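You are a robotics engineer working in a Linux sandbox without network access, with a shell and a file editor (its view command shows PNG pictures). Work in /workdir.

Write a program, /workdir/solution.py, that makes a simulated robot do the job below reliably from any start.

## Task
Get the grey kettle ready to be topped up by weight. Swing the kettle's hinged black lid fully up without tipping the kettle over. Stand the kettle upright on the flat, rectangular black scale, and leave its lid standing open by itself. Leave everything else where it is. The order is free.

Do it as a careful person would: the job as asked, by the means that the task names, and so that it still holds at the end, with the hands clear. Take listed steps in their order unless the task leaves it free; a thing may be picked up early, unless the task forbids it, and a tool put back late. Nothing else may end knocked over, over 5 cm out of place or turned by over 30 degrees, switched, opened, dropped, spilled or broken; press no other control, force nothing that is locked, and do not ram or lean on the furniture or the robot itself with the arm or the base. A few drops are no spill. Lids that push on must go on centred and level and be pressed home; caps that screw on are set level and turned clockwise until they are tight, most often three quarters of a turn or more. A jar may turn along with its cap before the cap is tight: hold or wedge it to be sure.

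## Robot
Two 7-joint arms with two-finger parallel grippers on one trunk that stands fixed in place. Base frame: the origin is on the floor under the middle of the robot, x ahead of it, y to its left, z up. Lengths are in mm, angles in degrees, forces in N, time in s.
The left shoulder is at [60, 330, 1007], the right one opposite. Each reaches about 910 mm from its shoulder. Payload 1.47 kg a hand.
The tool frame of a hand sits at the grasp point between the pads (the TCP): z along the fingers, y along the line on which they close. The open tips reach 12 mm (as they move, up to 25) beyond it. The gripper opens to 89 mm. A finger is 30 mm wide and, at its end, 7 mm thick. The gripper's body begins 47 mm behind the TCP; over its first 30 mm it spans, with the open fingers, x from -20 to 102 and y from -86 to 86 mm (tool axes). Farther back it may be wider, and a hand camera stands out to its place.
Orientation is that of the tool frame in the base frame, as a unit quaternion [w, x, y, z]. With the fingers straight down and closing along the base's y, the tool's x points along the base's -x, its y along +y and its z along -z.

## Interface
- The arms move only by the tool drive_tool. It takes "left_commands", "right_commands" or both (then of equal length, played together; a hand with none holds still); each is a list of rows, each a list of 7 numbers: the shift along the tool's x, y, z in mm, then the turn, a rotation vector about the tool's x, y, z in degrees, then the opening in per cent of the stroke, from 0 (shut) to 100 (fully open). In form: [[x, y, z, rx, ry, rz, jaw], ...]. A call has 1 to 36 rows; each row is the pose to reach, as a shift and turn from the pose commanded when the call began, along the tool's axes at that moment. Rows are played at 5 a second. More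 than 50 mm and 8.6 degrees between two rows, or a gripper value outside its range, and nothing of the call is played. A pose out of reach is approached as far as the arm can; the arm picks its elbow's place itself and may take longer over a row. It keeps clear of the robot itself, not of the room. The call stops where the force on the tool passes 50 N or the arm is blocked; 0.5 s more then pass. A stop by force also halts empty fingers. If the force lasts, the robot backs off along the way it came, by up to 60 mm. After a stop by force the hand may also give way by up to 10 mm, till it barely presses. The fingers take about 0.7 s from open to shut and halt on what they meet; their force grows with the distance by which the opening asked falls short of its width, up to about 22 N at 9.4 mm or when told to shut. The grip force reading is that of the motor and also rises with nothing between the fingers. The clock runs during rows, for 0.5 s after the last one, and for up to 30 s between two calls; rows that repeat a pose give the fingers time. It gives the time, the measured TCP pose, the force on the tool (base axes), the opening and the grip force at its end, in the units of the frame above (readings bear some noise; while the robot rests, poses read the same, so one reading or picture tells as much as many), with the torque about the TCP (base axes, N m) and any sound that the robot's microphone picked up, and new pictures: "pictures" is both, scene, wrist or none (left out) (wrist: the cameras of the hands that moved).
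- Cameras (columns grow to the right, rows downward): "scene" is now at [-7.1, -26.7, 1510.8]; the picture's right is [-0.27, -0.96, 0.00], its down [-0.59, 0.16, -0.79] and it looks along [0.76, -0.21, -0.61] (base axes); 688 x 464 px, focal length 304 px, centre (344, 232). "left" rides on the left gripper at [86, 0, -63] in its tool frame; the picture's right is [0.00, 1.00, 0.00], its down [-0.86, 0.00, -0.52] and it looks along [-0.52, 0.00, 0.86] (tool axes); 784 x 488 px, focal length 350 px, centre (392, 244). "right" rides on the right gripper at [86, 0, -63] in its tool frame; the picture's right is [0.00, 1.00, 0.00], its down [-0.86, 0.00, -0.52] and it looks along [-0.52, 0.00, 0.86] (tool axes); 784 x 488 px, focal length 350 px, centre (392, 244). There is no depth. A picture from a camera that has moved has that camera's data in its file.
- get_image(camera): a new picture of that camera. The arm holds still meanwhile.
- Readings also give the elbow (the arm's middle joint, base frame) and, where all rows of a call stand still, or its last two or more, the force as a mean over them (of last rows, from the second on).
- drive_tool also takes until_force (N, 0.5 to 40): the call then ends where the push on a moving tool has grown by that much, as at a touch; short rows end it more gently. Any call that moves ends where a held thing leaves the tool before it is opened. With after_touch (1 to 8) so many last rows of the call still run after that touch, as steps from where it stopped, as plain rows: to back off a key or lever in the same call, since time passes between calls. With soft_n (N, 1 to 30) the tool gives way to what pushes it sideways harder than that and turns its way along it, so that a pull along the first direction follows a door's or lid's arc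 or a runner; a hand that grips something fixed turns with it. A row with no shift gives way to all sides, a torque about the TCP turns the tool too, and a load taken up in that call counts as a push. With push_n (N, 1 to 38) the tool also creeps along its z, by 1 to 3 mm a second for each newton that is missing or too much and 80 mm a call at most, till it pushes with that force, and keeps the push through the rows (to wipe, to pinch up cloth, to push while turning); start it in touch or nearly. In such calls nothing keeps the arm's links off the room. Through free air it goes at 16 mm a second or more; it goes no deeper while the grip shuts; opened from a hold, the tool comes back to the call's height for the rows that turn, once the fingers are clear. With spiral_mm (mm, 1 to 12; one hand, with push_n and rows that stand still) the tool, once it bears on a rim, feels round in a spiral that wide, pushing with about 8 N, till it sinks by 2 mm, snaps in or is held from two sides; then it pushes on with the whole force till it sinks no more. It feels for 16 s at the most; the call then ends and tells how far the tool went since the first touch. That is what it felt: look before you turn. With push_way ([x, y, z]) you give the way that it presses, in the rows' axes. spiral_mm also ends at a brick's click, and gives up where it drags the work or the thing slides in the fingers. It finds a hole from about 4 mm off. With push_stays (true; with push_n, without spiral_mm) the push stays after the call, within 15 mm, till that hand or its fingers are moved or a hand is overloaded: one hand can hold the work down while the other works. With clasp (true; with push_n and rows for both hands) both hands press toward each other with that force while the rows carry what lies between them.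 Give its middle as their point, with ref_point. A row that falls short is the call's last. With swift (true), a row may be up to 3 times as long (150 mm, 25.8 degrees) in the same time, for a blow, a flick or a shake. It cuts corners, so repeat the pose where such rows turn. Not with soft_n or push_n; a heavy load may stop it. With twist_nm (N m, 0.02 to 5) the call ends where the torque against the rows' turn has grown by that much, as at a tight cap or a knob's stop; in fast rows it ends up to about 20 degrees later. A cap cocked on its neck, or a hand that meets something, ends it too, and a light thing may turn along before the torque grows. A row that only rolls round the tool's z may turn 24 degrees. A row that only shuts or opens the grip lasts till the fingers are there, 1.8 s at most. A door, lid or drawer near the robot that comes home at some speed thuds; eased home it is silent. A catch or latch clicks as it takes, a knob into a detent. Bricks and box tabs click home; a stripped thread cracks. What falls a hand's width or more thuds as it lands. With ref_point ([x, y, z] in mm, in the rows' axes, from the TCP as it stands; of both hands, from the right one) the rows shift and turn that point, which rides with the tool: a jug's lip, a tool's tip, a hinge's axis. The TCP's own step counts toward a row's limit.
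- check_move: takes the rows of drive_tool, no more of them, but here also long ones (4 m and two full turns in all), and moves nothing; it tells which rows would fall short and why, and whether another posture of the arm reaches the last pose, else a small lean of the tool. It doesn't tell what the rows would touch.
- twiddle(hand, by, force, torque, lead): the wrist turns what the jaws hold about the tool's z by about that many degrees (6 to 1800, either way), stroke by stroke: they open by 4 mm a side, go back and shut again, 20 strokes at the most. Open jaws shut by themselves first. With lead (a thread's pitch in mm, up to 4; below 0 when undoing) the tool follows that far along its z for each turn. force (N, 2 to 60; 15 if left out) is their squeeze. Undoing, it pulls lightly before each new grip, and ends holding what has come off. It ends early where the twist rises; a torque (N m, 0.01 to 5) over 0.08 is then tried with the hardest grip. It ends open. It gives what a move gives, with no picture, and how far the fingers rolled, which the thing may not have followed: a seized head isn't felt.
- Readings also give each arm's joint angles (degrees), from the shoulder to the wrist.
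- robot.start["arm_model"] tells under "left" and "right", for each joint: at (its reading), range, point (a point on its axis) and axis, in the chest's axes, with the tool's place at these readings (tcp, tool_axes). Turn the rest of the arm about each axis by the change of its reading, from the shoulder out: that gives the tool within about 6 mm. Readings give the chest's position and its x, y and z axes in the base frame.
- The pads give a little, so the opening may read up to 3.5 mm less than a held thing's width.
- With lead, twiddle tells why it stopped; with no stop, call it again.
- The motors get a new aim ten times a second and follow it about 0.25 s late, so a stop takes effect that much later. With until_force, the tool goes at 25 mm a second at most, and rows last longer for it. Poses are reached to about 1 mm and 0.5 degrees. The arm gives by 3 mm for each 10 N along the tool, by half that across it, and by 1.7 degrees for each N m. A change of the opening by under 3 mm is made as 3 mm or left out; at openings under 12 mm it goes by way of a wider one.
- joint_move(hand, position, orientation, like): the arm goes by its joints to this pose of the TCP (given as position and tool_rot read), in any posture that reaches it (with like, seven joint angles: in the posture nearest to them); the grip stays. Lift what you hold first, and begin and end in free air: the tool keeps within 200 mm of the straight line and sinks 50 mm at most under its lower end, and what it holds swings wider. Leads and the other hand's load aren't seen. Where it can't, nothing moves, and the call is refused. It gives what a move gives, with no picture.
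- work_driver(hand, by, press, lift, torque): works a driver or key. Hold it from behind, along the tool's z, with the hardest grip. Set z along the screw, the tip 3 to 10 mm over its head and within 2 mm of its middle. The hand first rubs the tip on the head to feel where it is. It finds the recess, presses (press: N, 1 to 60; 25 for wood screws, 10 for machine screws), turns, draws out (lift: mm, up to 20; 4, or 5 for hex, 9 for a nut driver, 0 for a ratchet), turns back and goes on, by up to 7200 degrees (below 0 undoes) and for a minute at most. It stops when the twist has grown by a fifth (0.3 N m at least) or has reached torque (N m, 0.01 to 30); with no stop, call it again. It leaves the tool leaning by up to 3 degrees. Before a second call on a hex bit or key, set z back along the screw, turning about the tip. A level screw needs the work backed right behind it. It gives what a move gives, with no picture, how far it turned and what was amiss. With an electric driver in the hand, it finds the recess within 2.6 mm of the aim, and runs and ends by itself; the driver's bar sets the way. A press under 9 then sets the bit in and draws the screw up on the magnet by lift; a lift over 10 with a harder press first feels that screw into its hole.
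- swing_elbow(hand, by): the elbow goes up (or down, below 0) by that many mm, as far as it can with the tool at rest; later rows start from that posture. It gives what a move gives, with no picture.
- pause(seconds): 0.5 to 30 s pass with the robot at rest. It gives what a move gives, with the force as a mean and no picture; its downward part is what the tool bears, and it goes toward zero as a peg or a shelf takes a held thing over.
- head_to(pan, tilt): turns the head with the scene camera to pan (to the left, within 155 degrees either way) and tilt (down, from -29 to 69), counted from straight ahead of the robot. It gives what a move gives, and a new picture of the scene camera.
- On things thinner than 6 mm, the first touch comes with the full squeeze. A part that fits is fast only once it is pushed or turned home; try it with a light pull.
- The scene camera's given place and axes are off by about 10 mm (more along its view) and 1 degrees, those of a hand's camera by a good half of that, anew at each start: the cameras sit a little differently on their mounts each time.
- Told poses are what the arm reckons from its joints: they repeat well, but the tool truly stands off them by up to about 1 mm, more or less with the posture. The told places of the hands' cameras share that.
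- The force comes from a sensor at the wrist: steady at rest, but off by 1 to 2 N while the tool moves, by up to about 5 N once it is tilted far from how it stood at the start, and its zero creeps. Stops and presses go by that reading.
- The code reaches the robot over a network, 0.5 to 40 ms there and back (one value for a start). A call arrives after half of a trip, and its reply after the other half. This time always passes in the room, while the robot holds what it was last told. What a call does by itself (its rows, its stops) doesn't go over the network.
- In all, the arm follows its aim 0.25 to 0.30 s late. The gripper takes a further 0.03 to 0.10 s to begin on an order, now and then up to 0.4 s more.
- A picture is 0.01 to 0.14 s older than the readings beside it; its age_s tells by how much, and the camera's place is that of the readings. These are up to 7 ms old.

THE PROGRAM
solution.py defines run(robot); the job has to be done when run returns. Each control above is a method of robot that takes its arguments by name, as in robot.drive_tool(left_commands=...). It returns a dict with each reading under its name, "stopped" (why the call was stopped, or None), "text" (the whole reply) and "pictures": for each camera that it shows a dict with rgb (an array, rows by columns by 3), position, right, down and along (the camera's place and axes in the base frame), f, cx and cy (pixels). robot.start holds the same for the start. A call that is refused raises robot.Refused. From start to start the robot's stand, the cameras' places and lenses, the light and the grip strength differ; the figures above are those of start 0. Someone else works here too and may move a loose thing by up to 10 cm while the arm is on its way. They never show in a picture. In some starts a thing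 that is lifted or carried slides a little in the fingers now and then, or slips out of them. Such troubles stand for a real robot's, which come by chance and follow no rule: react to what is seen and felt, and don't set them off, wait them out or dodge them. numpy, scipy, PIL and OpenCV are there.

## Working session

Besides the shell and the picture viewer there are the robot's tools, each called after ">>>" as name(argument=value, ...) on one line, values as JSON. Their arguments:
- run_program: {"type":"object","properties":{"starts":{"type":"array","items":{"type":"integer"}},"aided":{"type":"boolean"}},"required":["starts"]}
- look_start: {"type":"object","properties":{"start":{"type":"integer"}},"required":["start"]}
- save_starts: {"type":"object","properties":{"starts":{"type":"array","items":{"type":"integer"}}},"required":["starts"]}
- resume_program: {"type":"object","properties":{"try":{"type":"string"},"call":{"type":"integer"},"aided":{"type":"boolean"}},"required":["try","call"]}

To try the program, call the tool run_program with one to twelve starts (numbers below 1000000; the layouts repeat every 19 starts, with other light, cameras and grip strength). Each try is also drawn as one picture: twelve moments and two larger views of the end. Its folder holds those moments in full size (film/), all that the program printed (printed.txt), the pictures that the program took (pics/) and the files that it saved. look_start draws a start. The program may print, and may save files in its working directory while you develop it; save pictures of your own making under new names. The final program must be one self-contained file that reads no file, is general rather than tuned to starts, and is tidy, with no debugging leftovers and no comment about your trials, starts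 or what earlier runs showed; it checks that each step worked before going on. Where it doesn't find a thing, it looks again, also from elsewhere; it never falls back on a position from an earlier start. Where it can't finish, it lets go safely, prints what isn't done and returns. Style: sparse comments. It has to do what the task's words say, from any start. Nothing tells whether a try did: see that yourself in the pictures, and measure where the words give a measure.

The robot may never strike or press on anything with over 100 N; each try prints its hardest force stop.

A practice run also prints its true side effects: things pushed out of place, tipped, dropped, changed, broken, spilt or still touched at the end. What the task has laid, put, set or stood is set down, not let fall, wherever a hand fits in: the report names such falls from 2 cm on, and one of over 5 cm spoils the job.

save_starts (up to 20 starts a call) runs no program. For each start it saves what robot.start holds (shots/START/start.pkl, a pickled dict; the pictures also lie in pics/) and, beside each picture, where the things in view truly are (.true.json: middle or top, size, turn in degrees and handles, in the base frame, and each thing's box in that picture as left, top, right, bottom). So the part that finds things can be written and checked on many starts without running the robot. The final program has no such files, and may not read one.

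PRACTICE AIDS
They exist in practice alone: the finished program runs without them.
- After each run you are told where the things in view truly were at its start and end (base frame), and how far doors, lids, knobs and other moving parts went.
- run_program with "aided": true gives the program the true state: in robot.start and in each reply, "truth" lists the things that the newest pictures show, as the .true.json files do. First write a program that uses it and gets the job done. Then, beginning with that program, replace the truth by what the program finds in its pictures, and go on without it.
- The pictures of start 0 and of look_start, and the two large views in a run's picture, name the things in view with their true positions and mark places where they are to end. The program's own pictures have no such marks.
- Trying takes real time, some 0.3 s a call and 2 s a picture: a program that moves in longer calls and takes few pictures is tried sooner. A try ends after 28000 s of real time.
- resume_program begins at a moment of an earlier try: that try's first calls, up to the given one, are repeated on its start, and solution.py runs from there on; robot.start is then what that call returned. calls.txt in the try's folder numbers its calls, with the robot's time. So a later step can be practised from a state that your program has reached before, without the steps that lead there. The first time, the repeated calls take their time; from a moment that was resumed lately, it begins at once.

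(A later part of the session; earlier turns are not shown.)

View /workdir/pics/m0.png

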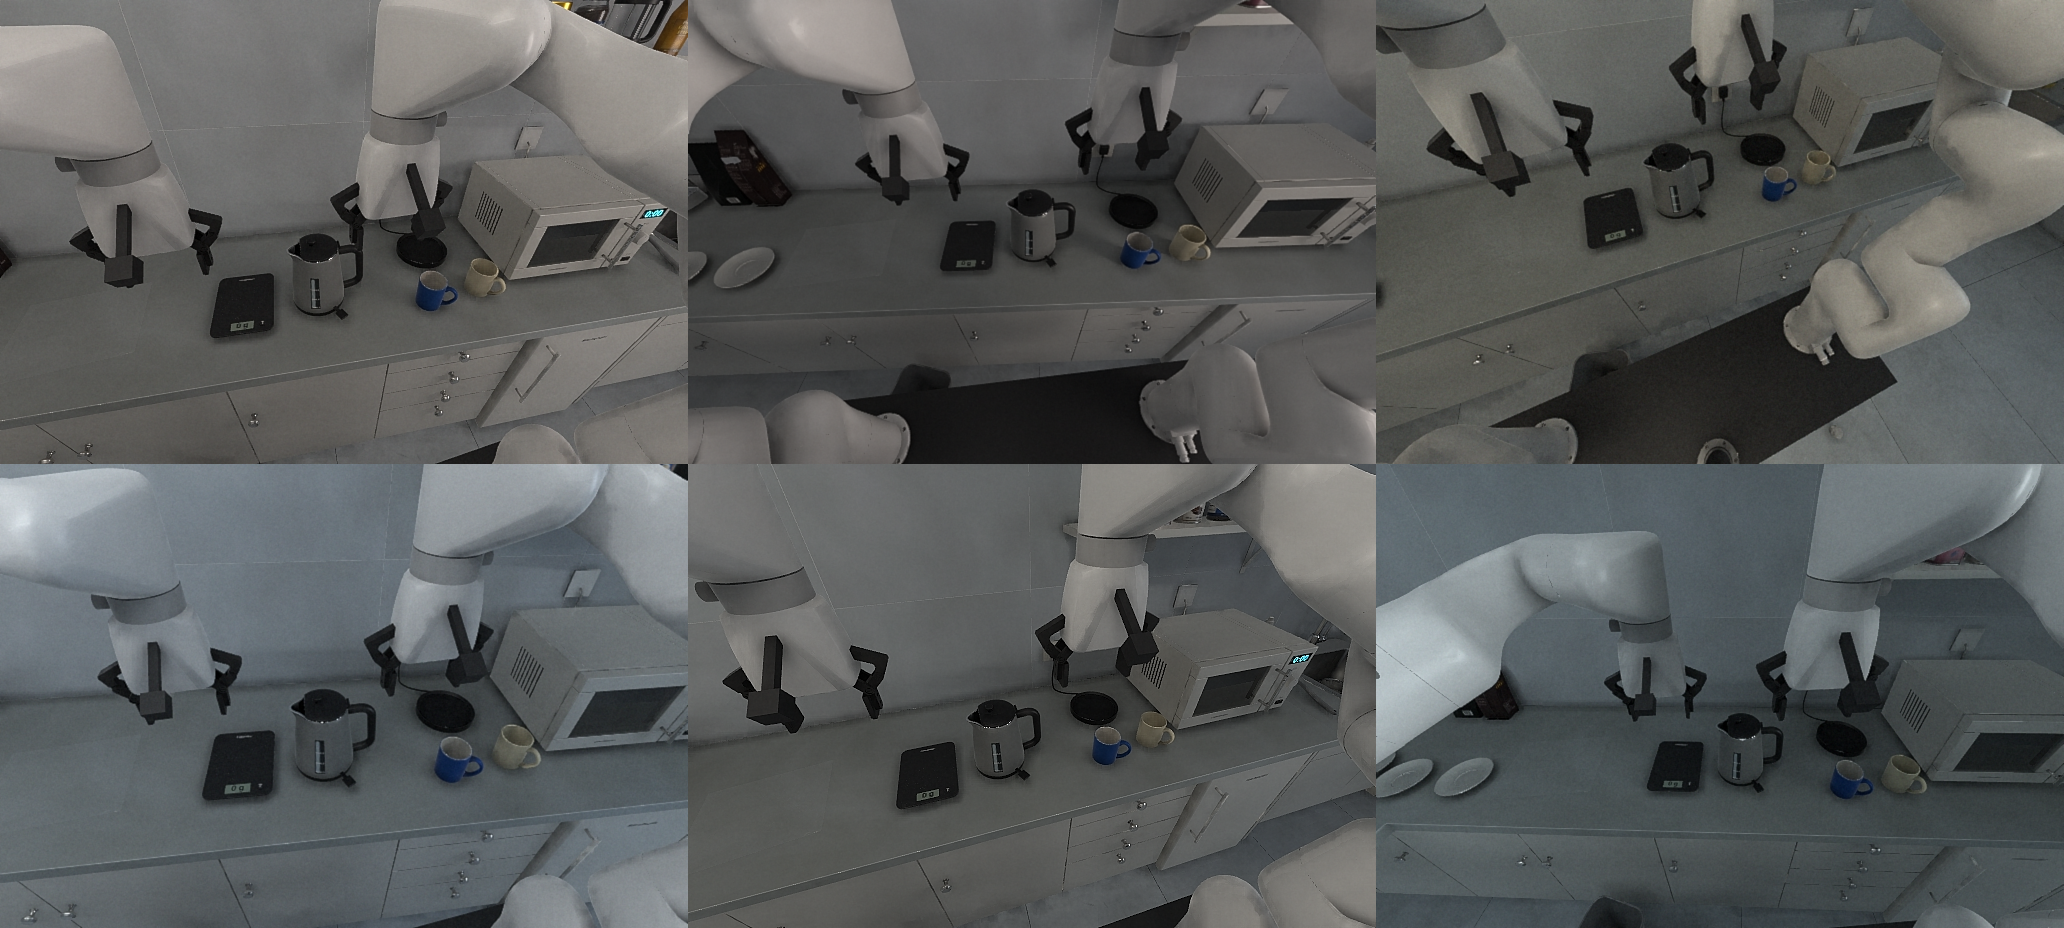

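View /workdir/pics/m6.png

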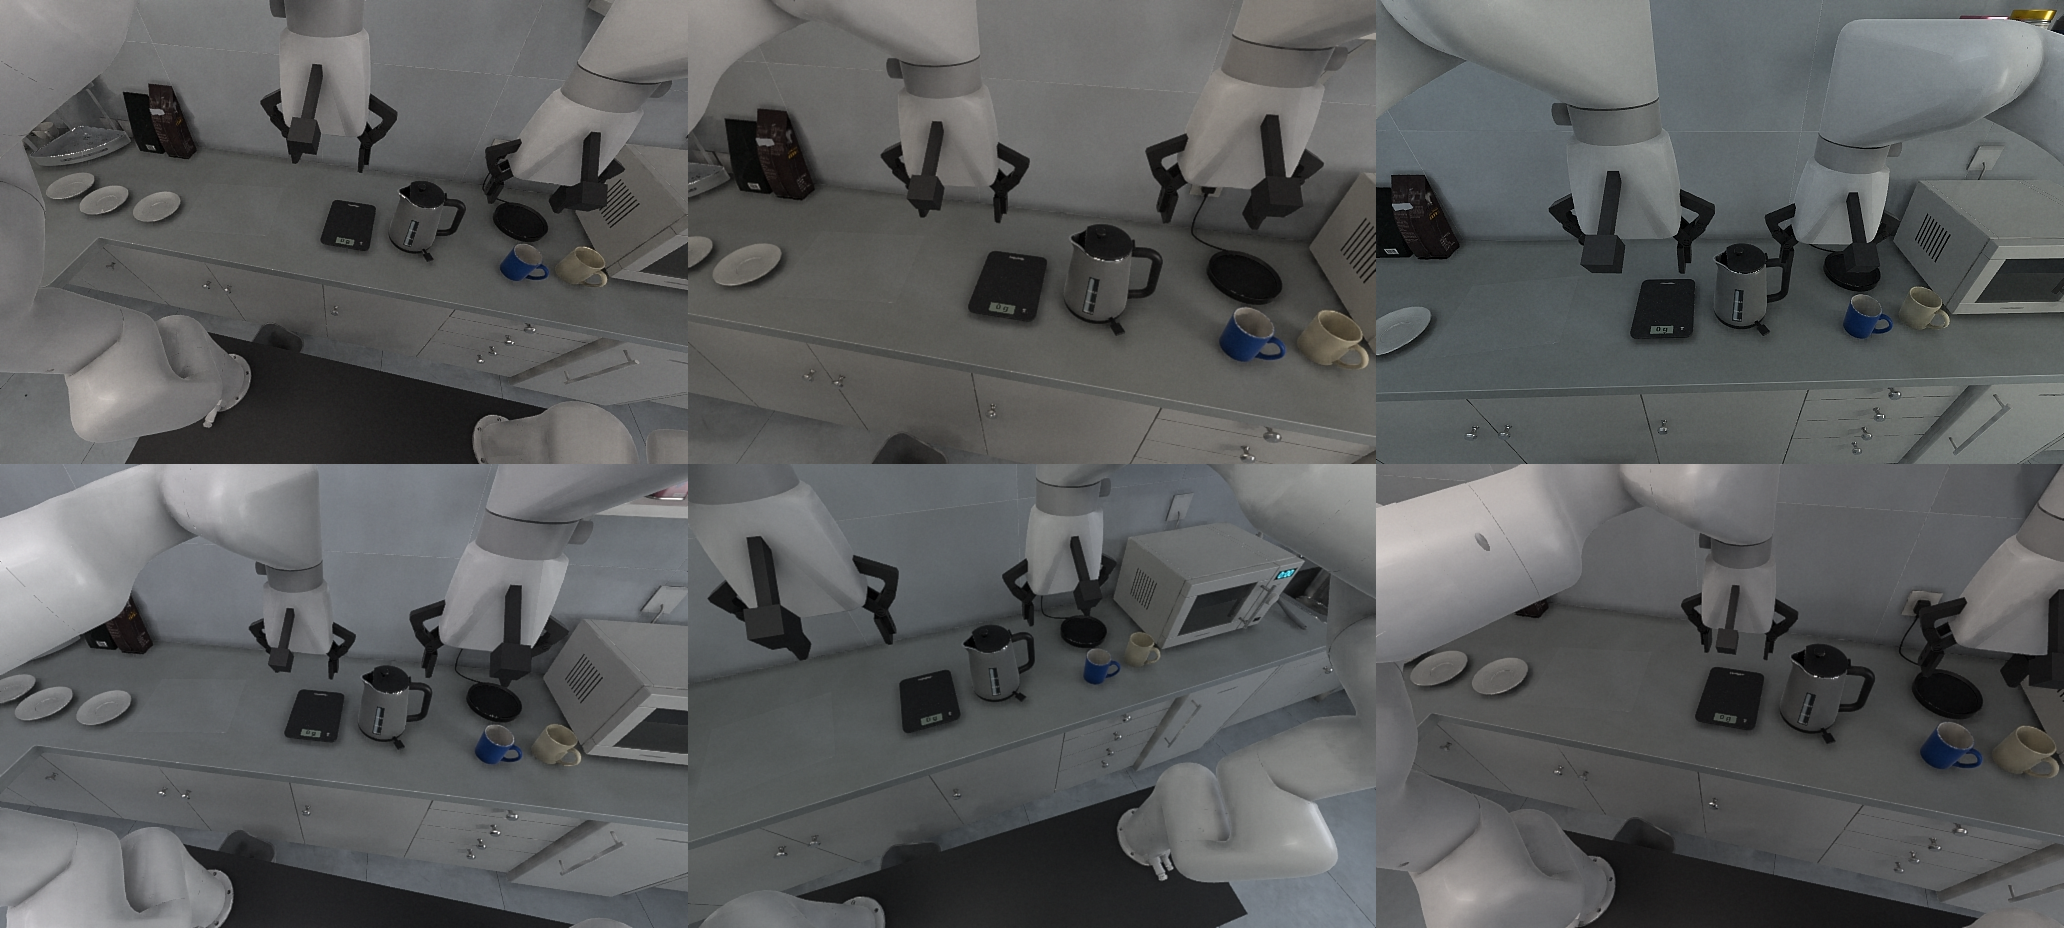

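View /workdir/pics/m12.png

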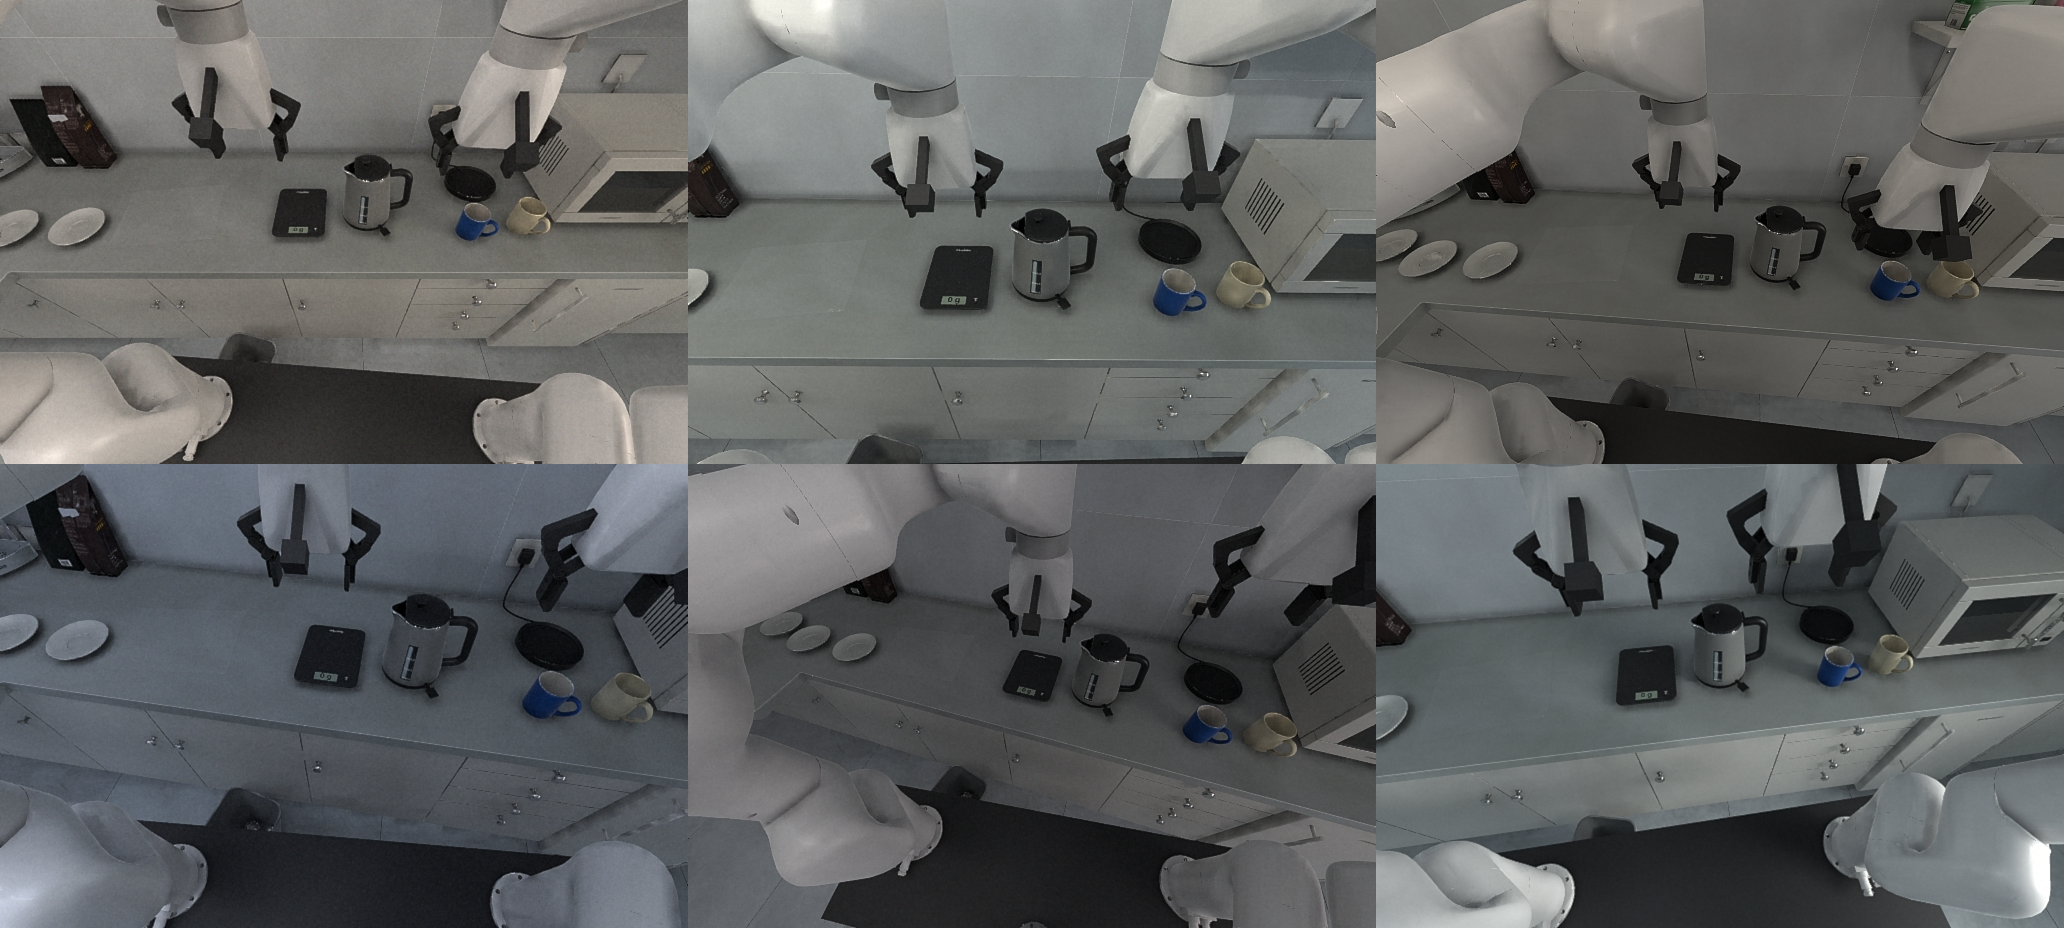

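```bash
cd /workdir; cat > z.py <<'E'
import json,numpy as np
from PIL import Image
W=Image.new('RGB',(1800,1200))
for j,(i,c) in enumerate([(13,'scene'),(7,'scene'),(3,'scene'),(13,'right'),(12,'right'),(9,'right')]):
    im=Image.open(f'shots/{i}/pics/000_{c}.png')
    t=[t for t in json.load(open(f'shots/{i}/pics/000_{c}.true.json'))['things'] if t['name']=='kettle'][0]
    l,tp,r,b=t['box']; cx,cy=(l+r)/2,(tp+b)/2; h=max(r-l,b-tp)*.65
    a=np.array(im.crop((int(cx-h),int(cy-h),int(cx+h),int(cy+h))).resize((600,600),Image.BICUBIC)).astype(float)
    a=255*(a/255)**.6
    W.paste(Image.fromarray(a.astype('uint8')),(600*(j%3),600*(j//3)))
W.save('pics/z.png')
E
python3 z.py; python3 - <<'E'
import pickle
for i in range(19):
    s=pickle.load(open(f'/workdir/shots/{i}/start.pkl','rb'))
    print(i,[(c,p['f'],p['rgb'].shape,p['cx'],p['cy']) for c,p in s['pictures'].items()], s['pictures']['scene']['position'], s['right_tool_rot'],s['right_joint angles'])
E
```

```text
0 [('scene', 303.5, (464, 688, 3), 344.0, 232.0), ('right', 350.5, (488, 784, 3), 392.0, 244.0), ('left', 350.5, (488, 784, 3), 392.0, 244.0)] [  -7.1  -26.7 1510.8] [-0.001, 0.0, 1.0, -0.001] [69.1, -28.1, -26.2, 95.1, -12.8, 110.2, -138.8]
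1 [('scene', 265.0, (464, 688, 3), 344.0, 232.0), ('right', 350.5, (488, 784, 3), 392.0, 244.0), ('left', 350.5, (488, 784, 3), 392.0, 244.0)] [ -14.4   -9.3 1492.6] [0.0, 0.0, 1.0, 0.0] [69.1, -22.0, -27.1, 87.7, -10.6, 111.8, -140.2]
2 [('scene', 273.2, (464, 688, 3), 344.0, 232.0), ('right', 350.5, (488, 784, 3), 392.0, 244.0), ('left', 350.5, (488, 784, 3), 392.0, 244.0)] [ -28.5  -32.  1482.6] [0.001, 0.0, 1.0, 0.0] [82.5, -29.8, -32.2, 87.9, -17.4, 116.8, -134.2]
3 [('scene', 346.9, (464, 688, 3), 344.0, 232.0), ('right', 350.5, (488, 784, 3), 392.0, 244.0), ('left', 350.5, (488, 784, 3), 392.0, 244.0)] [  -8.1  -22.9 1506.7] [0.0, 0.0, 1.0, 0.001] [73.6, -34.4, -27.3, 97.9, -16.3, 112.5, -135.9]
4 [('scene', 295.5, (464, 688, 3), 344.0, 232.0), ('right', 350.5, (488, 784, 3), 392.0, 244.0), ('left', 350.5, (488, 784, 3), 392.0, 244.0)] [  -6.9  -25.4 1510.6] [0.002, 0.0, 1.0, 0.001] [76.2, -24.6, -30.2, 81.4, -14.0, 119.3, -138.8]
5 [('scene', 266.3, (464, 688, 3), 344.0, 232.0), ('right', 350.5, (488, 784, 3), 392.0, 244.0), ('left', 350.5, (488, 784, 3), 392.0, 244.0)] [  -2.1   -7.5 1514.6] [0.0, 0.0, 1.0, 0.0] [50.1, -20.4, -6.7, 82.4, -2.6, 117.9, -137.5]
6 [('scene', 261.6, (464, 688, 3), 344.0, 232.0), ('right', 350.5, (488, 784, 3), 392.0, 244.0), ('left', 350.5, (488, 784, 3), 392.0, 244.0)] [ -16.8   18.1 1491.1] [0.0, 0.001, 1.0, 0.0] [74.3, -30.3, -28.9, 97.7, -14.9, 108.7, -136.1]
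7 [('scene', 354.1, (464, 688, 3), 344.0, 232.0), ('right', 350.5, (488, 784, 3), 392.0, 244.0), ('left', 350.5, (488, 784, 3), 392.0, 244.0)] [  -6.1    9.7 1506.2] [0.0, -0.001, 1.0, 0.001] [65.4, -17.8, -25.3, 85.2, -7.9, 110.8, -141.7]
8 [('scene', 310.3, (464, 688, 3), 344.0, 232.0), ('right', 350.5, (488, 784, 3), 392.0, 244.0), ('left', 350.5, (488, 784, 3), 392.0, 244.0)] [-2.100e+00 -2.000e-01  1.514e+03] [0.0, 0.0, 1.0, -0.001] [67.7, -19.8, -26.3, 92.9, -9.0, 104.8, -139.5]
9 [('scene', 284.3, (464, 688, 3), 344.0, 232.0), ('right', 350.5, (488, 784, 3), 392.0, 244.0), ('left', 350.5, (488, 784, 3), 392.0, 244.0)] [ -10.4   16.5 1500.2] [0.0, -0.001, 1.0, 0.0] [38.5, -13.6, 3.7, 79.1, 0.9, 114.4, -137.6]
10 [('scene', 281.3, (464, 688, 3), 344.0, 232.0), ('right', 350.5, (488, 784, 3), 392.0, 244.0), ('left', 350.5, (488, 784, 3), 392.0, 244.0)] [ -20.2  -23.3 1488.5] [0.0, 0.001, 1.0, 0.0] [67.6, -25.1, -25.8, 96.0, -11.2, 106.6, -139.3]
11 [('scene', 326.1, (464, 688, 3), 344.0, 232.0), ('right', 350.5, (488, 784, 3), 392.0, 244.0), ('left', 350.5, (488, 784, 3), 392.0, 244.0)] [ -16.3   17.9 1491.6] [0.0, 0.0, 1.0, 0.0] [73.3, -35.2, -27.1, 99.7, -16.5, 111.6, -135.7]
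12 [('scene', 281.0, (464, 688, 3), 344.0, 232.0), ('right', 350.5, (488, 784, 3), 392.0, 244.0), ('left', 350.5, (488, 784, 3), 392.0, 244.0)] [ -16.7    6.9 1489.1] [0.0, 0.0, 1.0, 0.0] [68.8, -23.9, -26.7, 95.3, -10.9, 106.0, -138.9]
13 [('scene', 341.2, (464, 688, 3), 344.0, 232.0), ('right', 350.5, (488, 784, 3), 392.0, 244.0), ('left', 350.5, (488, 784, 3), 392.0, 244.0)] [-8.1000e+00 -1.4000e+00  1.5016e+03] [0.0, 0.0, 1.0, 0.0] [69.8, -25.9, -27.0, 94.4, -12.1, 108.7, -138.7]
14 [('scene', 282.3, (464, 688, 3), 344.0, 232.0), ('right', 350.5, (488, 784, 3), 392.0, 244.0), ('left', 350.5, (488, 784, 3), 392.0, 244.0)] [  -8.3    8.3 1501.9] [0.0, -0.001, 1.0, 0.0] [68.0, -38.1, -25.0, 108.2, -15.8, 106.6, -136.9]
15 [('scene', 336.3, (464, 688, 3), 344.0, 232.0), ('right', 350.5, (488, 784, 3), 392.0, 244.0), ('left', 350.5, (488, 784, 3), 392.0, 244.0)] [ -18.9    6.7 1486.2] [0.0, 0.001, 1.0, 0.0] [68.2, -35.3, -24.0, 96.2, -15.2, 115.9, -138.6]
16 [('scene', 257.4, (464, 688, 3), 344.0, 232.0), ('right', 350.5, (488, 784, 3), 392.0, 244.0), ('left', 350.5, (488, 784, 3), 392.0, 244.0)] [ -18.7   14.4 1487.8] [0.0, -0.001, 1.0, 0.001] [73.7, -25.5, -28.6, 81.9, -13.8, 120.1, -139.6]
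17 [('scene', 306.4, (464, 688, 3), 344.0, 232.0), ('right', 350.5, (488, 784, 3), 392.0, 244.0), ('left', 350.5, (488, 784, 3), 392.0, 244.0)] [ -21.1  -11.6 1484.3] [0.0, 0.001, 1.0, 0.0] [50.6, -21.9, -7.3, 83.2, -3.1, 118.5, -137.6]
18 [('scene', 259.7, (464, 688, 3), 344.0, 232.0), ('right', 350.5, (488, 784, 3), 392.0, 244.0), ('left', 350.5, (488, 784, 3), 392.0, 244.0)] [ -17.9  -33.5 1496.2] [0.001, 0.0, 1.0, 0.001] [54.5, -24.2, -9.7, 83.4, -4.6, 120.4, -136.7]
```

View /workdir/pics/z.png

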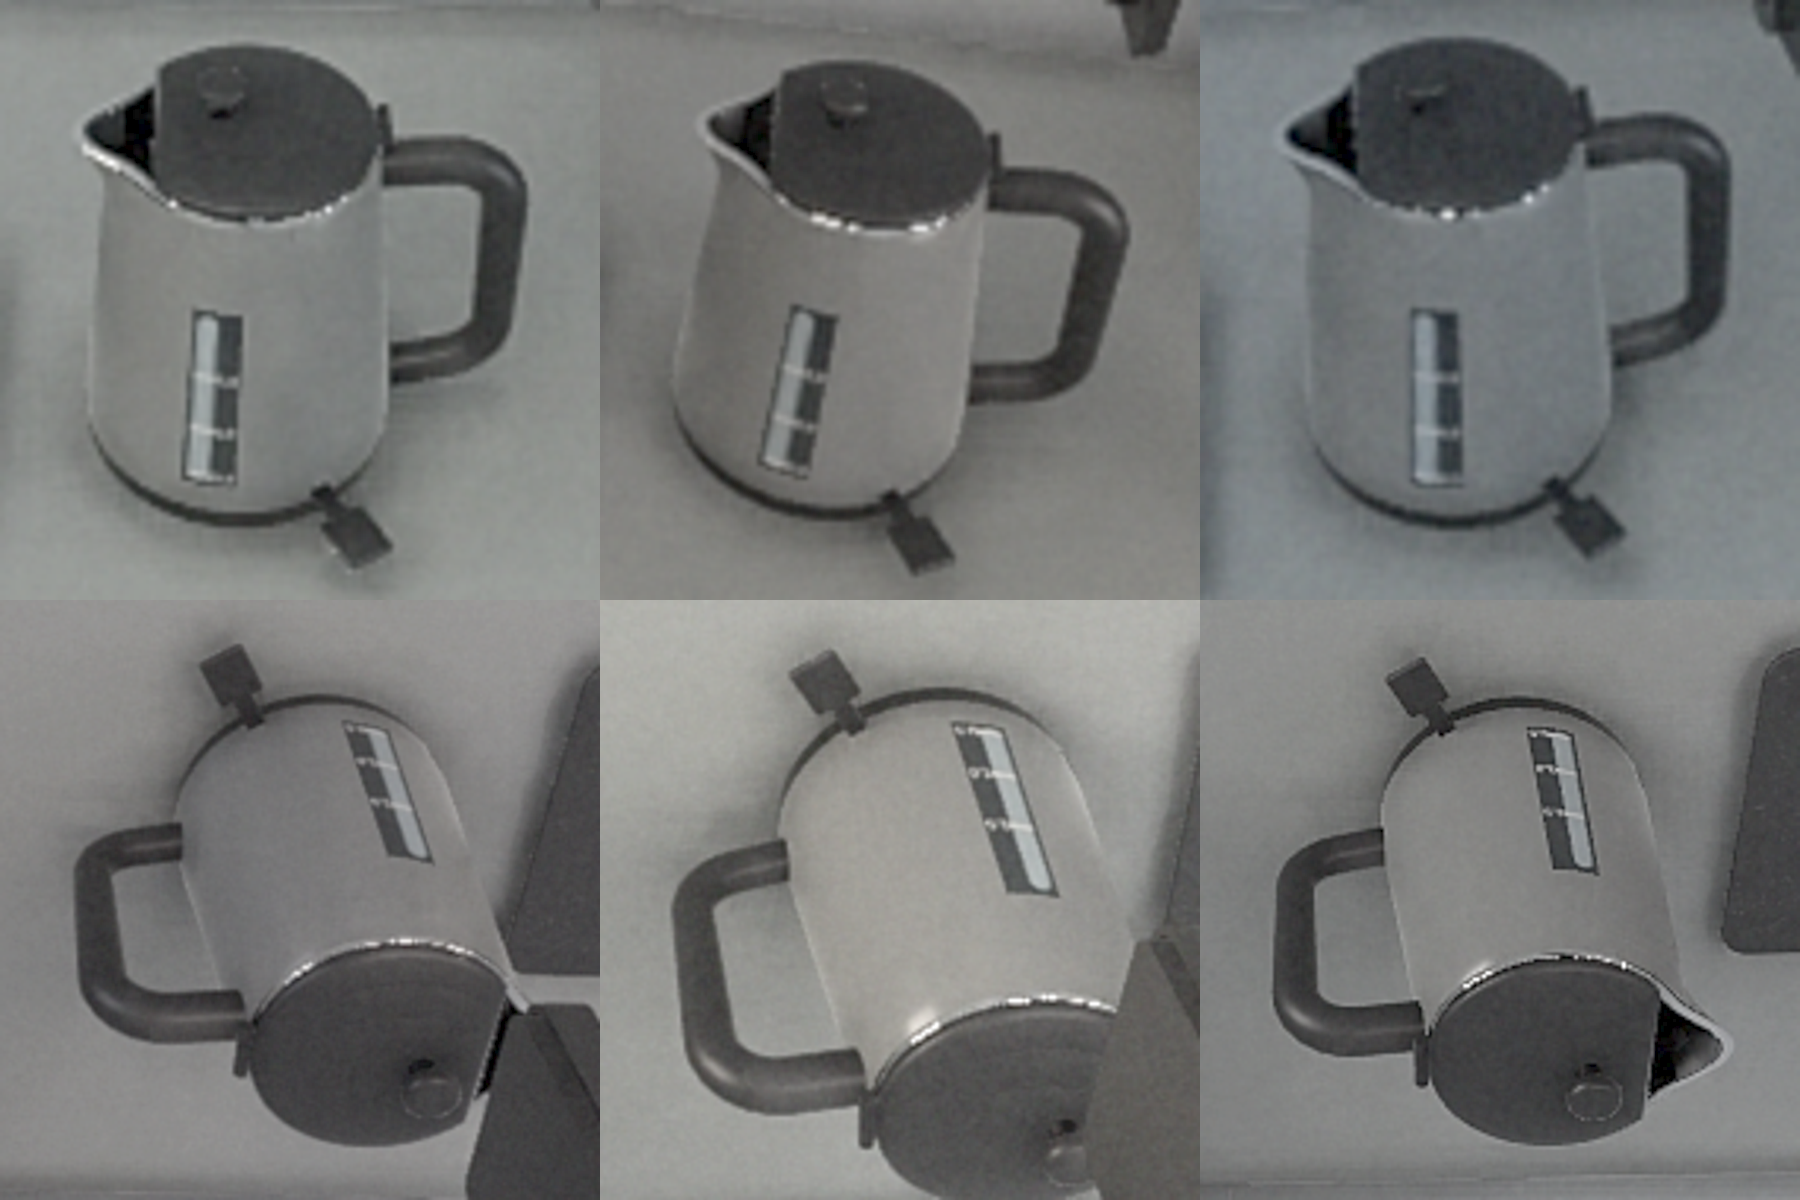

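```bash
mkdir -p /workdir/dev; cd /workdir; cat > dev/lib0.py <<'E'
import pickle
import numpy as np
from scipy.spatial.transform import Rotation as Rot
np.set_printoptions(precision=1, suppress=True, linewidth=160)
UP = np.array([0., 0., 1.])
def unit(v):
    v = np.asarray(v, float); return v / np.linalg.norm(v)
def frame(z, x):
    z = unit(z); x = np.asarray(x, float); x = unit(x - z * (x @ z))
    return np.column_stack([x, np.cross(z, x), z])
def rv(v): return Rot.from_rotvec(np.radians(v)).as_matrix()
def quat(R):
    q = Rot.from_matrix(R).as_quat(); return [float(q[3]), float(q[0]), float(q[1]), float(q[2])]
CAM_P = np.array([86., 0, -63]); CAM_A = unit([-.516, 0, .856])
CAM_R = np.column_stack([[0, 1, 0], np.cross(CAM_A, [0, 1, 0]), CAM_A])
def view_pose(eye, at, down):
    a = unit(np.array(at, float) - eye); d = np.asarray(down, float); d = unit(d - a * (d @ a))
    R = np.column_stack([np.cross(d, a), d, a]) @ CAM_R.T
    return np.array(eye, float) - R @ CAM_P, R
class Arm:
    def __init__(s, robot, side):
        s.robot, s.side = robot, side
        s.read(robot.start); s.sync(); s.jaw = min(100, s.width / .888)
    def read(s, r):
        s.r = r; n = s.side
        s.pos = np.array(r[n + '_position']); q = r[n + '_tool_rot']
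        s.rot = Rot.from_quat([q[1], q[2], q[3], q[0]]).as_matrix()
        s.force = np.array(r[n + '_wrist_force']); s.torque = np.array(r[n + '_wrist_torque'])
        s.width = r[n + '_width']; s.grip = r[n + '_grasp_force']; s.joints = r[n + '_joint angles']
    def sync(s): s.p, s.R = s.pos.copy(), s.rot.copy()
    def row(s, p, R, jaw):
        return [*map(float, s.R.T @ (p - s.p)), *map(float, np.degrees(Rot.from_matrix(s.R.T @ R).as_rotvec())), float(jaw)]
    def play(s, poses, **kw):
        r = s.robot.drive_tool(**{s.side + '_commands': [s.row(*q) for q in poses]}, **kw)
        s.read(r); s.jaw = poses[-1][2]
        if r['stopped']: s.sync()
        else: s.p, s.R = np.array(poses[-1][0], float), poses[-1][1]
        return r
    def line(s, p=None, R=None, jaw=None, step=40, turn=8, hold=0):
        p = s.p if p is None else np.array(p, float); R = s.R if R is None else R; jaw = s.jaw if jaw is None else jaw
        w = Rot.from_matrix(s.R.T @ R).as_rotvec()
        n = int(max(1, np.ceil(np.linalg.norm(p - s.p) / step), np.ceil(np.degrees(np.linalg.norm(w)) / turn)))
        return [(s.p + (p - s.p) * k / n, s.R @ Rot.from_rotvec(w * k / n).as_matrix(), jaw) for k in range(1, n + 1)] + [(p, R, jaw)] * hold
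    def go(s, p=None, R=None, jaw=None, step=40, turn=8, hold=0, **kw):
        P = s.line(p, R, jaw, step, turn, hold)
        for i in range(0, len(P), 36):
            r = s.play(P[i:i + 36], **kw)
            if r['stopped']: break
        return r
    def check(s, p, R):
        return s.robot.check_move(**{s.side + '_commands': [s.row(np.array(p, float), R, s.jaw)]})
    def show(s, tag=''):
        print(tag, s.side, 't', s.r['time_s'], 'pos', s.pos, 'err', s.pos - s.p, 'rerr', np.degrees(Rot.from_matrix(s.rot @ s.R.T).as_rotvec()), 'F', s.force, 'T', np.round(s.torque * 1000), 'w', s.width, s.grip, 'stop', s.r['stopped'], s.r.get('sound', ''))
def truth(r):
    t = r['truth']
    if isinstance(t, dict): t = t.get('things', t)
    return {x['name']: x for x in t}
E
cat > dev/e1.py <<'E'
def run(robot):
    print(robot.start['truth'])
    T = truth(robot.start)
    L, Rr = Arm(robot, 'left'), Arm(robot, 'right')
    c = np.array(T['kettle lid']['centre']); c[2] = 773
    L.go([350, 350, 1250])
    views = [([-60, 0, 480], [0, 0, 190], [1, 0, 0]), ([0, -30, 400], [0, -30, 190], [1, 0, 0]), ([-150, 0, 350], [0, 0, 190], [1, 0, 0]),
             ([-230, -30, 300], [0, -30, 160], [0, 0, 1]), ([-280, -30, 220], [0, -30, 160], [0, 0, 1]), ([-180, -160, 330], [0, -40, 160], [0, 0, 1]),
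             ([0, -200, 380], [0, -40, 170], [0, 0, 1])]
    for e, a, d in views:
        p, R = view_pose(c + e, c + a, d)
        print(p, Rr.check(p, R)['text'])
        r = Rr.go(p, R, hold=1); Rr.show()
        print(r['text'])
        robot.get_image(camera='right')
E
cat dev/lib0.py dev/e1.py > solution.py
```

```text
(no output)
```

>>> run_program(starts=[4], aided=true)

```text
start 4: the program ran to its end; ended at 15 s after 22 calls; force stops 0; side effects: none; picture: runs/002_start4/film.png
truly, at the start (base frame, mm): kettle lid middle [644.0, -88.0, 972.0], turned to -0.0 degrees (shut 0.0, open 82.0); kettle middle [644.0, -116.0, 871.0], turned -90.0 degrees; kitchen scale pan top [661.0, 135.0, 791.0], turned -90.0 degrees
truly, at the end (base frame, mm): kettle lid middle [644.0, -88.0, 972.0], turned to -0.0 degrees (shut 0.0, open 82.0); kettle middle [644.0, -116.0, 871.0], turned -90.0 degrees; kitchen scale pan top [661.0, 135.0, 791.0], turned -90.0 degrees; kettle switch middle [548.0, -140.0, 795.0], turned to -0.0 degrees (shut 0.0, open 14.0); mug middle [555.0, -425.0, 820.0], turned -125.0 degrees
truly, parts that move: kettle lid turns from 0 (shut) to 82 (open) degrees: -0 at the start, -0 to -0 on the way, -0 at the end; kettle switch turns from 0 (shut) to 14 (open) degrees: -0 at the start, -0 to -0 on the way, -0 at the end; kitchen scale tare button slides from 0 (shut) to 2 (open) mm: -0 at the start, -0 to -0 on the way, -0 at the end
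ow a turn about the tool's z of: [320.0, -90.0]
chest position: [0.0, 0.1, 1006.9]
chest axes: [[1.0, 0.0, 0.0], [0.0, 1.0, 0.0], [0.0, 0.0, 1.0]]
head pan, tilt: [-14.9, 37.6]
[ 549.5 -191.  1074.6] every row is in reach
 right t 12.7 pos [ 392.8 -224.5 1146.2] err [-156.7  -33.5   71.6] rerr [  0.  -16.7   0.2] F [-1.3 -0.4 -0.1] T [  50. -170.    0.] w 88.7 0.1 stop None 
time_s: 12.7
left_position: [349.7, 350.3, 1249.5]
left_tool_rot: [0.0, 0.001, 1.0, 0.001]
left_wrist_force: [0.3, 0.3, 0.4]
left_wrist_torque: [-0.05, 0.04, -0.01]
left_width: 88.7
left_grasp_force: 0.0
left_joint angles: [35.6, -28.0, -22.6, 91.9, -11.5, 113.9, -169.4]
left_elbow: [-4.9, 402.0, 1288.0]
right_position: [392.8, -224.5, 1146.2]
right_tool_rot: [0.307, -0.291, 0.906, 0.011]
right_wrist_force: [-1.3, -0.4, -0.1]
right_wrist_torque: [0.05, -0.17, 0.0]
right_width: 88.7
right_grasp_force: 0.1
right_joint angles: [74.0, -65.8, -28.5, 139.1, -47.2, 73.1, -159.5]
right_elbow: [15.9, -576.0, 1169.0]
right joints allow a turn about the tool's z of: [360.0, -30.0]
chest position: [0.0, 0.1, 1006.9]
chest axes: [[1.0, 0.0, 0.0], [0.0, 1.0, 0.0], [0.0, 0.0, 1.0]]
head pan, tilt: [-14.9, 37.6]
[ 644.  -195.7 1099.7] right hand would fall short: row 1 (row 1: joint 7 at its end (1 is at the shoulder); short by 39.0 mm and 23.0 degrees; another posture of the arm reaches the last pose)
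 right t 14.6 pos [ 443.5 -226.5 1176.9] err [-200.5  -30.8   77.2] rerr [  8.4 -19.1 -20.9] F [-0.4 -0.6 -0.1] T [ 90. -60.  40.] w 88.7 0.0 stop None 
time_s: 14.6
left_position: [349.9, 350.3, 1249.4]
left_tool_rot: [0.0, 0.001, 1.0, 0.001]
left_wrist_force: [0.6, 0.3, -0.3]
left_wrist_torque: [-0.03, 0.08, 0.0]
left_width: 88.7
left_grasp_force: 0.1
left_joint angles: [35.6, -28.0, -22.6, 91.9, -11.5, 113.8, -169.3]
left_elbow: [-4.9, 402.0, 1288.0]
right_position: [443.5, -226.5, 1176.9]
right_tool_rot: [0.211, -0.559, 0.801, -0.035]
right_wrist_force: [-0.4, -0.6, -0.1]
right_wrist_torque: [0.09, -0.06, 0.04]
right_width: 88.7
right_grasp_force: 0.0
right_joint angles: [153.2, -92.2, -16.4, 112.1, -87.9, 145.2, -175.3]
right_elbow: [330.2, -449.1, 1046.1]
right hand out of reach, approached as far as the arm can: row 6 (row 6: joint 7 at its end (1 is at the shoulder); short by 14.0 mm and 8.0 degrees)
right joints allow a turn about the tool's z of: [350.0, 0.0]
chest position: [0.1, 0.2, 1006.9]
chest axes: [[1.0, 0.0002, 0.0], [-0.0002, 1.0, 0.0], [0.0, 0.0, 1.0]]
head pan, tilt: [-14.9, 37.6]
```

```bash
cd /workdir; ls runs/002_start4 runs/002_start4/*/; cat runs/002_start4/calls.txt | cut -c1-200; grep -v -E "^(left_|right_|chest|head|time)" runs/002_start4/printed.txt | cut -c1-1500
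```

```text
runs/002_start4:
calls.txt
film
film.png
pics
printed.txt
solution.py

runs/002_start4/film/:
00_0s.png
01_0s.png
02_6s.png
03_6s.png
04_6s.png
05_6s.png
06_11s.png
07_11s.png
08_11s.png
09_11s.png
10_15s.png
11_15s.png

runs/002_start4/pics/:
000_left.json
000_left.png
000_right.json
000_right.png
000_scene.json
000_scene.png
004_right.json
004_right.png
008_right.json
008_right.png
011_right.json
011_right.png
014_right.json
014_right.png
017_right.json
017_right.png
021_right.json
021_right.png
024_right.json
024_right.png
1 1.8 s drive_tool
2 1.8 s check_move
3 4.0 s drive_tool
4 4.0 s get_image
5 4.0 s check_move
6 5.7 s drive_tool
7 5.7 s get_image
8 5.7 s check_move
9 7.9 s drive_tool
10 7.9 s get_image
11 8.0 s check_move
12 9.3 s drive_tool
13 9.3 s get_image
14 9.3 s check_move
15 10.7 s drive_tool
16 10.7 s get_image
17 10.7 s check_move
18 12.7 s drive_tool
19 12.7 s get_image
20 12.7 s check_move
21 14.6 s drive_tool
22 14.6 s get_image
[{'name': 'kettle lid', 'centre': [644.0, -88.0, 972.0], 'handles': [[644.0, -72.0, 995.0]], 'moves': 'turns', 'axis': [1.0, 0.0, 0.0], 'pivot': [644.0, -146.0, 972.0], 'now': -0.0, 'shut_open': [0.0, 82.0]}, {'name': 'kettle', 'centre': [644.0, -116.0, 871.0], 'size': [219.0, 156.0, 196.0], 'yaw': -90.0, 'tilt': 0, 'foot_top_z': [773.0, 969.0], 'handles': [[644.0, -210.0, 886.0]]}, {'name': 'kitchen scale pan', 'top': [661.0, 135.0, 791.0], 'size': [146.0, 140.0], 'yaw': -90.0}]
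[ 644.2  -88.  1165. ] right hand would fall short: row 1 (row 1: the arm is stretched; short by 155.0 mm and 8.0 degrees; no clear posture reaches the last pose from here)
 right t 4.0 pos [ 506.5 -140.  1214.2] err [-137.7  -52.    49.2] rerr [-0.1 -8.7  0.2] F [-0.3 -0.1  0.5] T [ 10. -60.   0.] w 88.7 0.1 stop None 
right hand out of reach, approached as far as the arm can: row 6 (row 6: the arm is stretched; short by 38.0 mm and 2.0 degrees)
right joints allow a turn about the tool's z of: [340.0, -10.0]
[ 685.1 -118.  1074.6] right hand would fall short: row 1 (row 1: the arm is stretched; short by 68.0 mm and 8.0 degrees; no clear posture reaches the last pose from here; it does with the tool turned by [20.0, -21.0, -8.0] degrees about the base axes)
 right t 5.7 pos [ 522.5 -150.7 1185.3] err [-162.6  -32.7  110.7] rerr [ -0.2 -16.7   0.3] F [-0.2 -0.3  0.4] T [ 40. -40. -10.] w 88.7 0.0 stop None 
right hand out of reach, approached as far as the arm can: row 2 (row 2: the arm is stretched; short by 34.0 mm and 4.0 degrees)
right joints allow a turn about the tool's z of: [340.0, -20.0]
[ 591.3  -88.  1079.4] every row is in reach
 right t 7.9 pos [ 431.3 -121.3 1163. ] err [-160.   -33.3   83.6] rerr [ -0.1 -16.5   0.2] F [-0.9 -0.8  0.2] T [ 100. -100.   70.] w 88.7 0.1 stop None 
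right joints allow a turn about the tool's z of: [360.0, -60.0]
[ 519.4 -118.  1057. ] every row is in reach
 right t 9.3 pos [ 369.  -151.  1120.8] err [-150.4  -33.    63.8] rerr [ -0.  -16.5   0.1] F [-1.3 -1.3 -0.1] T [ 140. -160.  150.] w 88.7 0.2 stop None 
right joints allow a turn about the tool's z of: [360.0, -70.0]
[ 468.8 -118.  1012.6] every row is in reach
 right t 10.7 pos [ 333.4 -151.2 1064.2] err [-135.4  -33.2   51.6] rerr [  0.  -16.5  -0.1] F [-1.9 -1.8 -0.1] T [ 120. -150.  250.] w 88.7 0.1 stop None 
right joints allow a turn about the tool's z of: [320.0, -90.0]
[ 549.5 -191.  1074.6] every row is in reach
 right t 12.7 pos [ 392.8 -224.5 1146.2] err [-156.7  -33.5   71.6] rerr [  0.  -16.7   0.2] F [-1.3 -0.4 -0.1] T [  50. -170.    0.] w 88.7 0.1 stop None 
right joints allow a turn about the tool's z of: [360.0, -30.0]
[ 644.  -195.7 1099.7] right hand would fall short: row 1 (row 1: joint 7 at its end (1 is at the shoulder); short by 39.0 mm and 23.0 degrees; another posture of the arm reaches the last pose)
 right t 14.6 pos [ 443.5 -226.5 1176.9] err [-200.5  -30.8   77.2] rerr [  8.4 -19.1 -20.9] F [-0.4 -0.6 -0.1] T [ 90. -60.  40.] w 88.7 0.0 stop None 
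right hand out of reach, approached as far as the arm can: row 6 (row 6: joint 7 at its end (1 is at the shoulder); short by 14.0 mm and 8.0 degrees)
right joints allow a turn about the tool's z of: [350.0, 0.0]
```

View /workdir/runs/002_start4/film.png

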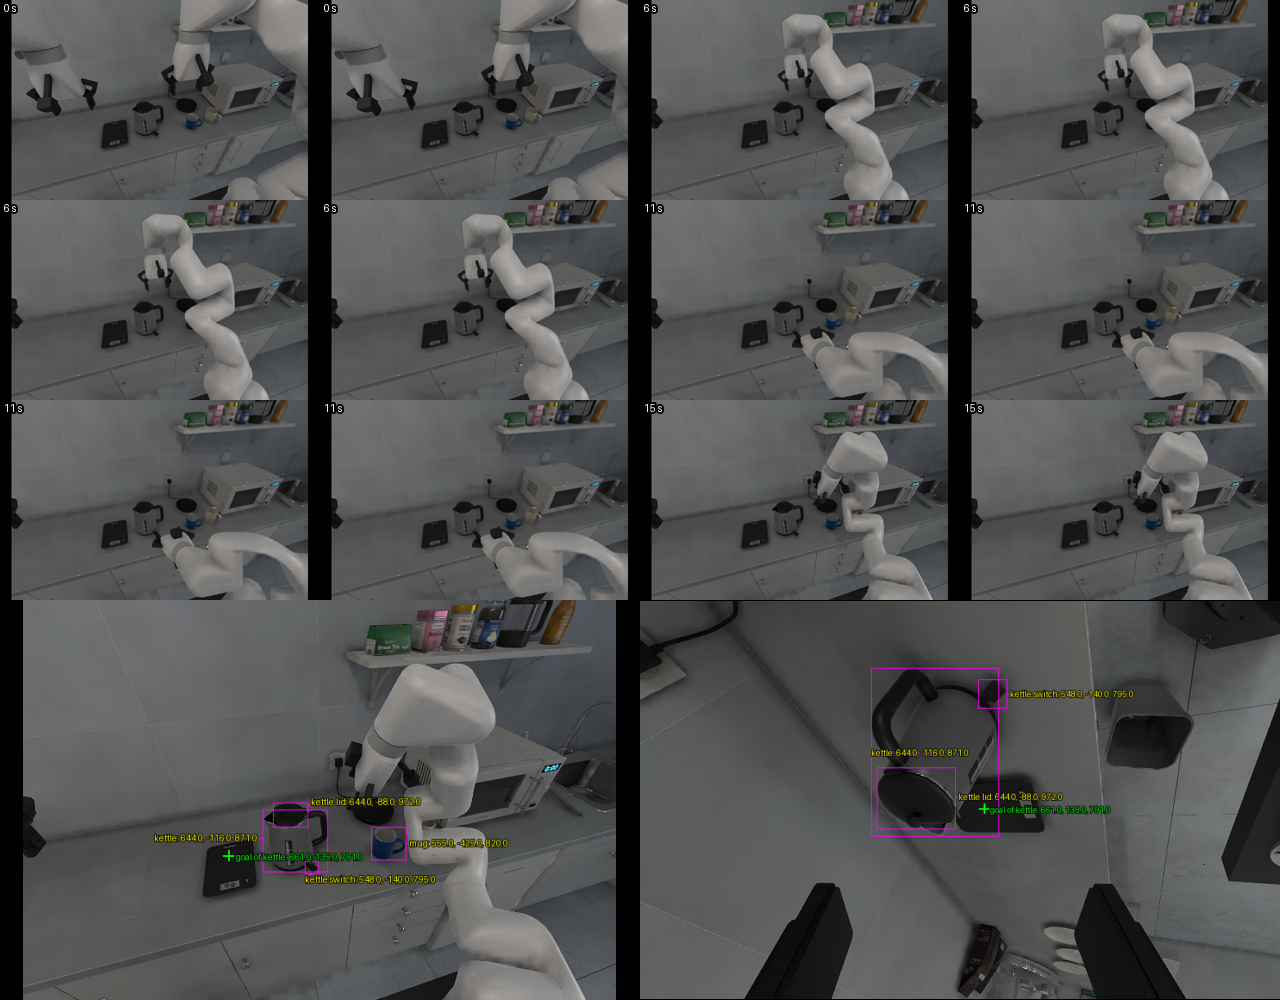

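```bash
cd /workdir; cat > dev/kin.py <<'E'
import pickle, numpy as np
from scipy.spatial.transform import Rotation as Rot
from scipy.optimize import least_squares
from lib0 import *
S=pickle.load(open('/workdir/shots/0/start.pkl','rb'))
CH=np.array([0,0,1007.])
def fk(side,q):
    m=S['arm_model'][side]; R=np.eye(3); t=np.zeros(3); pts=[]; axs=[]
    for i in range(7):
        p=np.array(m['point'][i]); a=unit(m['axis'][i])
        pts.append(R@p+t+CH); axs.append(R@a)
        Ri=Rot.from_rotvec(a*np.radians(q[i]-m['at'][i])).as_matrix()
        t=R@(p-Ri@p)+t; R=R@Ri
    return R@np.array(m['tcp'])+t+CH, R@np.array(m['tool_axes']).T, np.array(pts), np.array(axs)
def ik(side,p,R,q0=None,it=80):
    m=S['arm_model'][side]; q=np.array(m['at'] if q0 is None else q0,float); rg=np.array(m['range'])
    for k in range(it):
        pp,RR,pts,axs=fk(side,q)
        e=np.r_[(p-pp)/300,Rot.from_matrix(R@RR.T).as_rotvec()]
        if np.abs(e).max()<1e-4: break
        J=np.vstack([np.cross(axs,pp-pts).T/300,axs.T])
        d=J.T@np.linalg.solve(J@J.T+2e-3*np.eye(6),e); d*=min(1,.2/np.abs(d).max())
        q=np.clip(q+np.degrees(d),rg[:,0],rg[:,1])
    return q,np.linalg.norm(e[:3])*300,np.degrees(np.linalg.norm(e[3:]))
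if __name__=='__main__':
    p,R,pts,ax=fk('right',[74.0, -65.8, -28.5, 139.1, -47.2, 73.1, -159.5]); print(p,quat(R),pts)
    for i in range(6): print(np.linalg.norm(pts[i+1]-pts[i]))
    best=max((np.linalg.norm(fk('right',[0,0,0,a,0,0,0])[2][4]-[60,-330,1007]),a) for a in range(0,60)); print(best)
E
cd dev; python3 kin.py; cd ..; python3 - <<'E'
from PIL import Image
import numpy as np
W=Image.new('RGB',(784*2,488*2))
for j,n in enumerate(['004','008','011','024']):
    a=np.array(Image.open(f'/workdir/runs/002_start4/pics/{n}_right.png'))
    W.paste(Image.fromarray((255*(a/255)**.6).astype('uint8')),(784*(j%2),488*(j//2)))
W.save('/workdir/pics/z.png')
E
```

```text
[ 392.8 -224.  1146.2] [0.30690315552960334, -0.2916706796265108, 0.9058791410091525, 0.01102949031921227] [[  60.  -330.  1007. ]
 [  60.  -330.  1007. ]
 [ -13.7 -586.9 1127. ]
 [  15.6 -575.6 1169.2]
 [ 225.8 -332.4 1310.5]
 [ 225.8 -332.4 1310.5]
 [ 310.4 -253.8 1267.7]]
0.0
292.98813969169464
52.54950047336335
351.16760955418437
6.355287432313019e-14
123.15607983368103
(np.float64(648.796437744028), 23)
```

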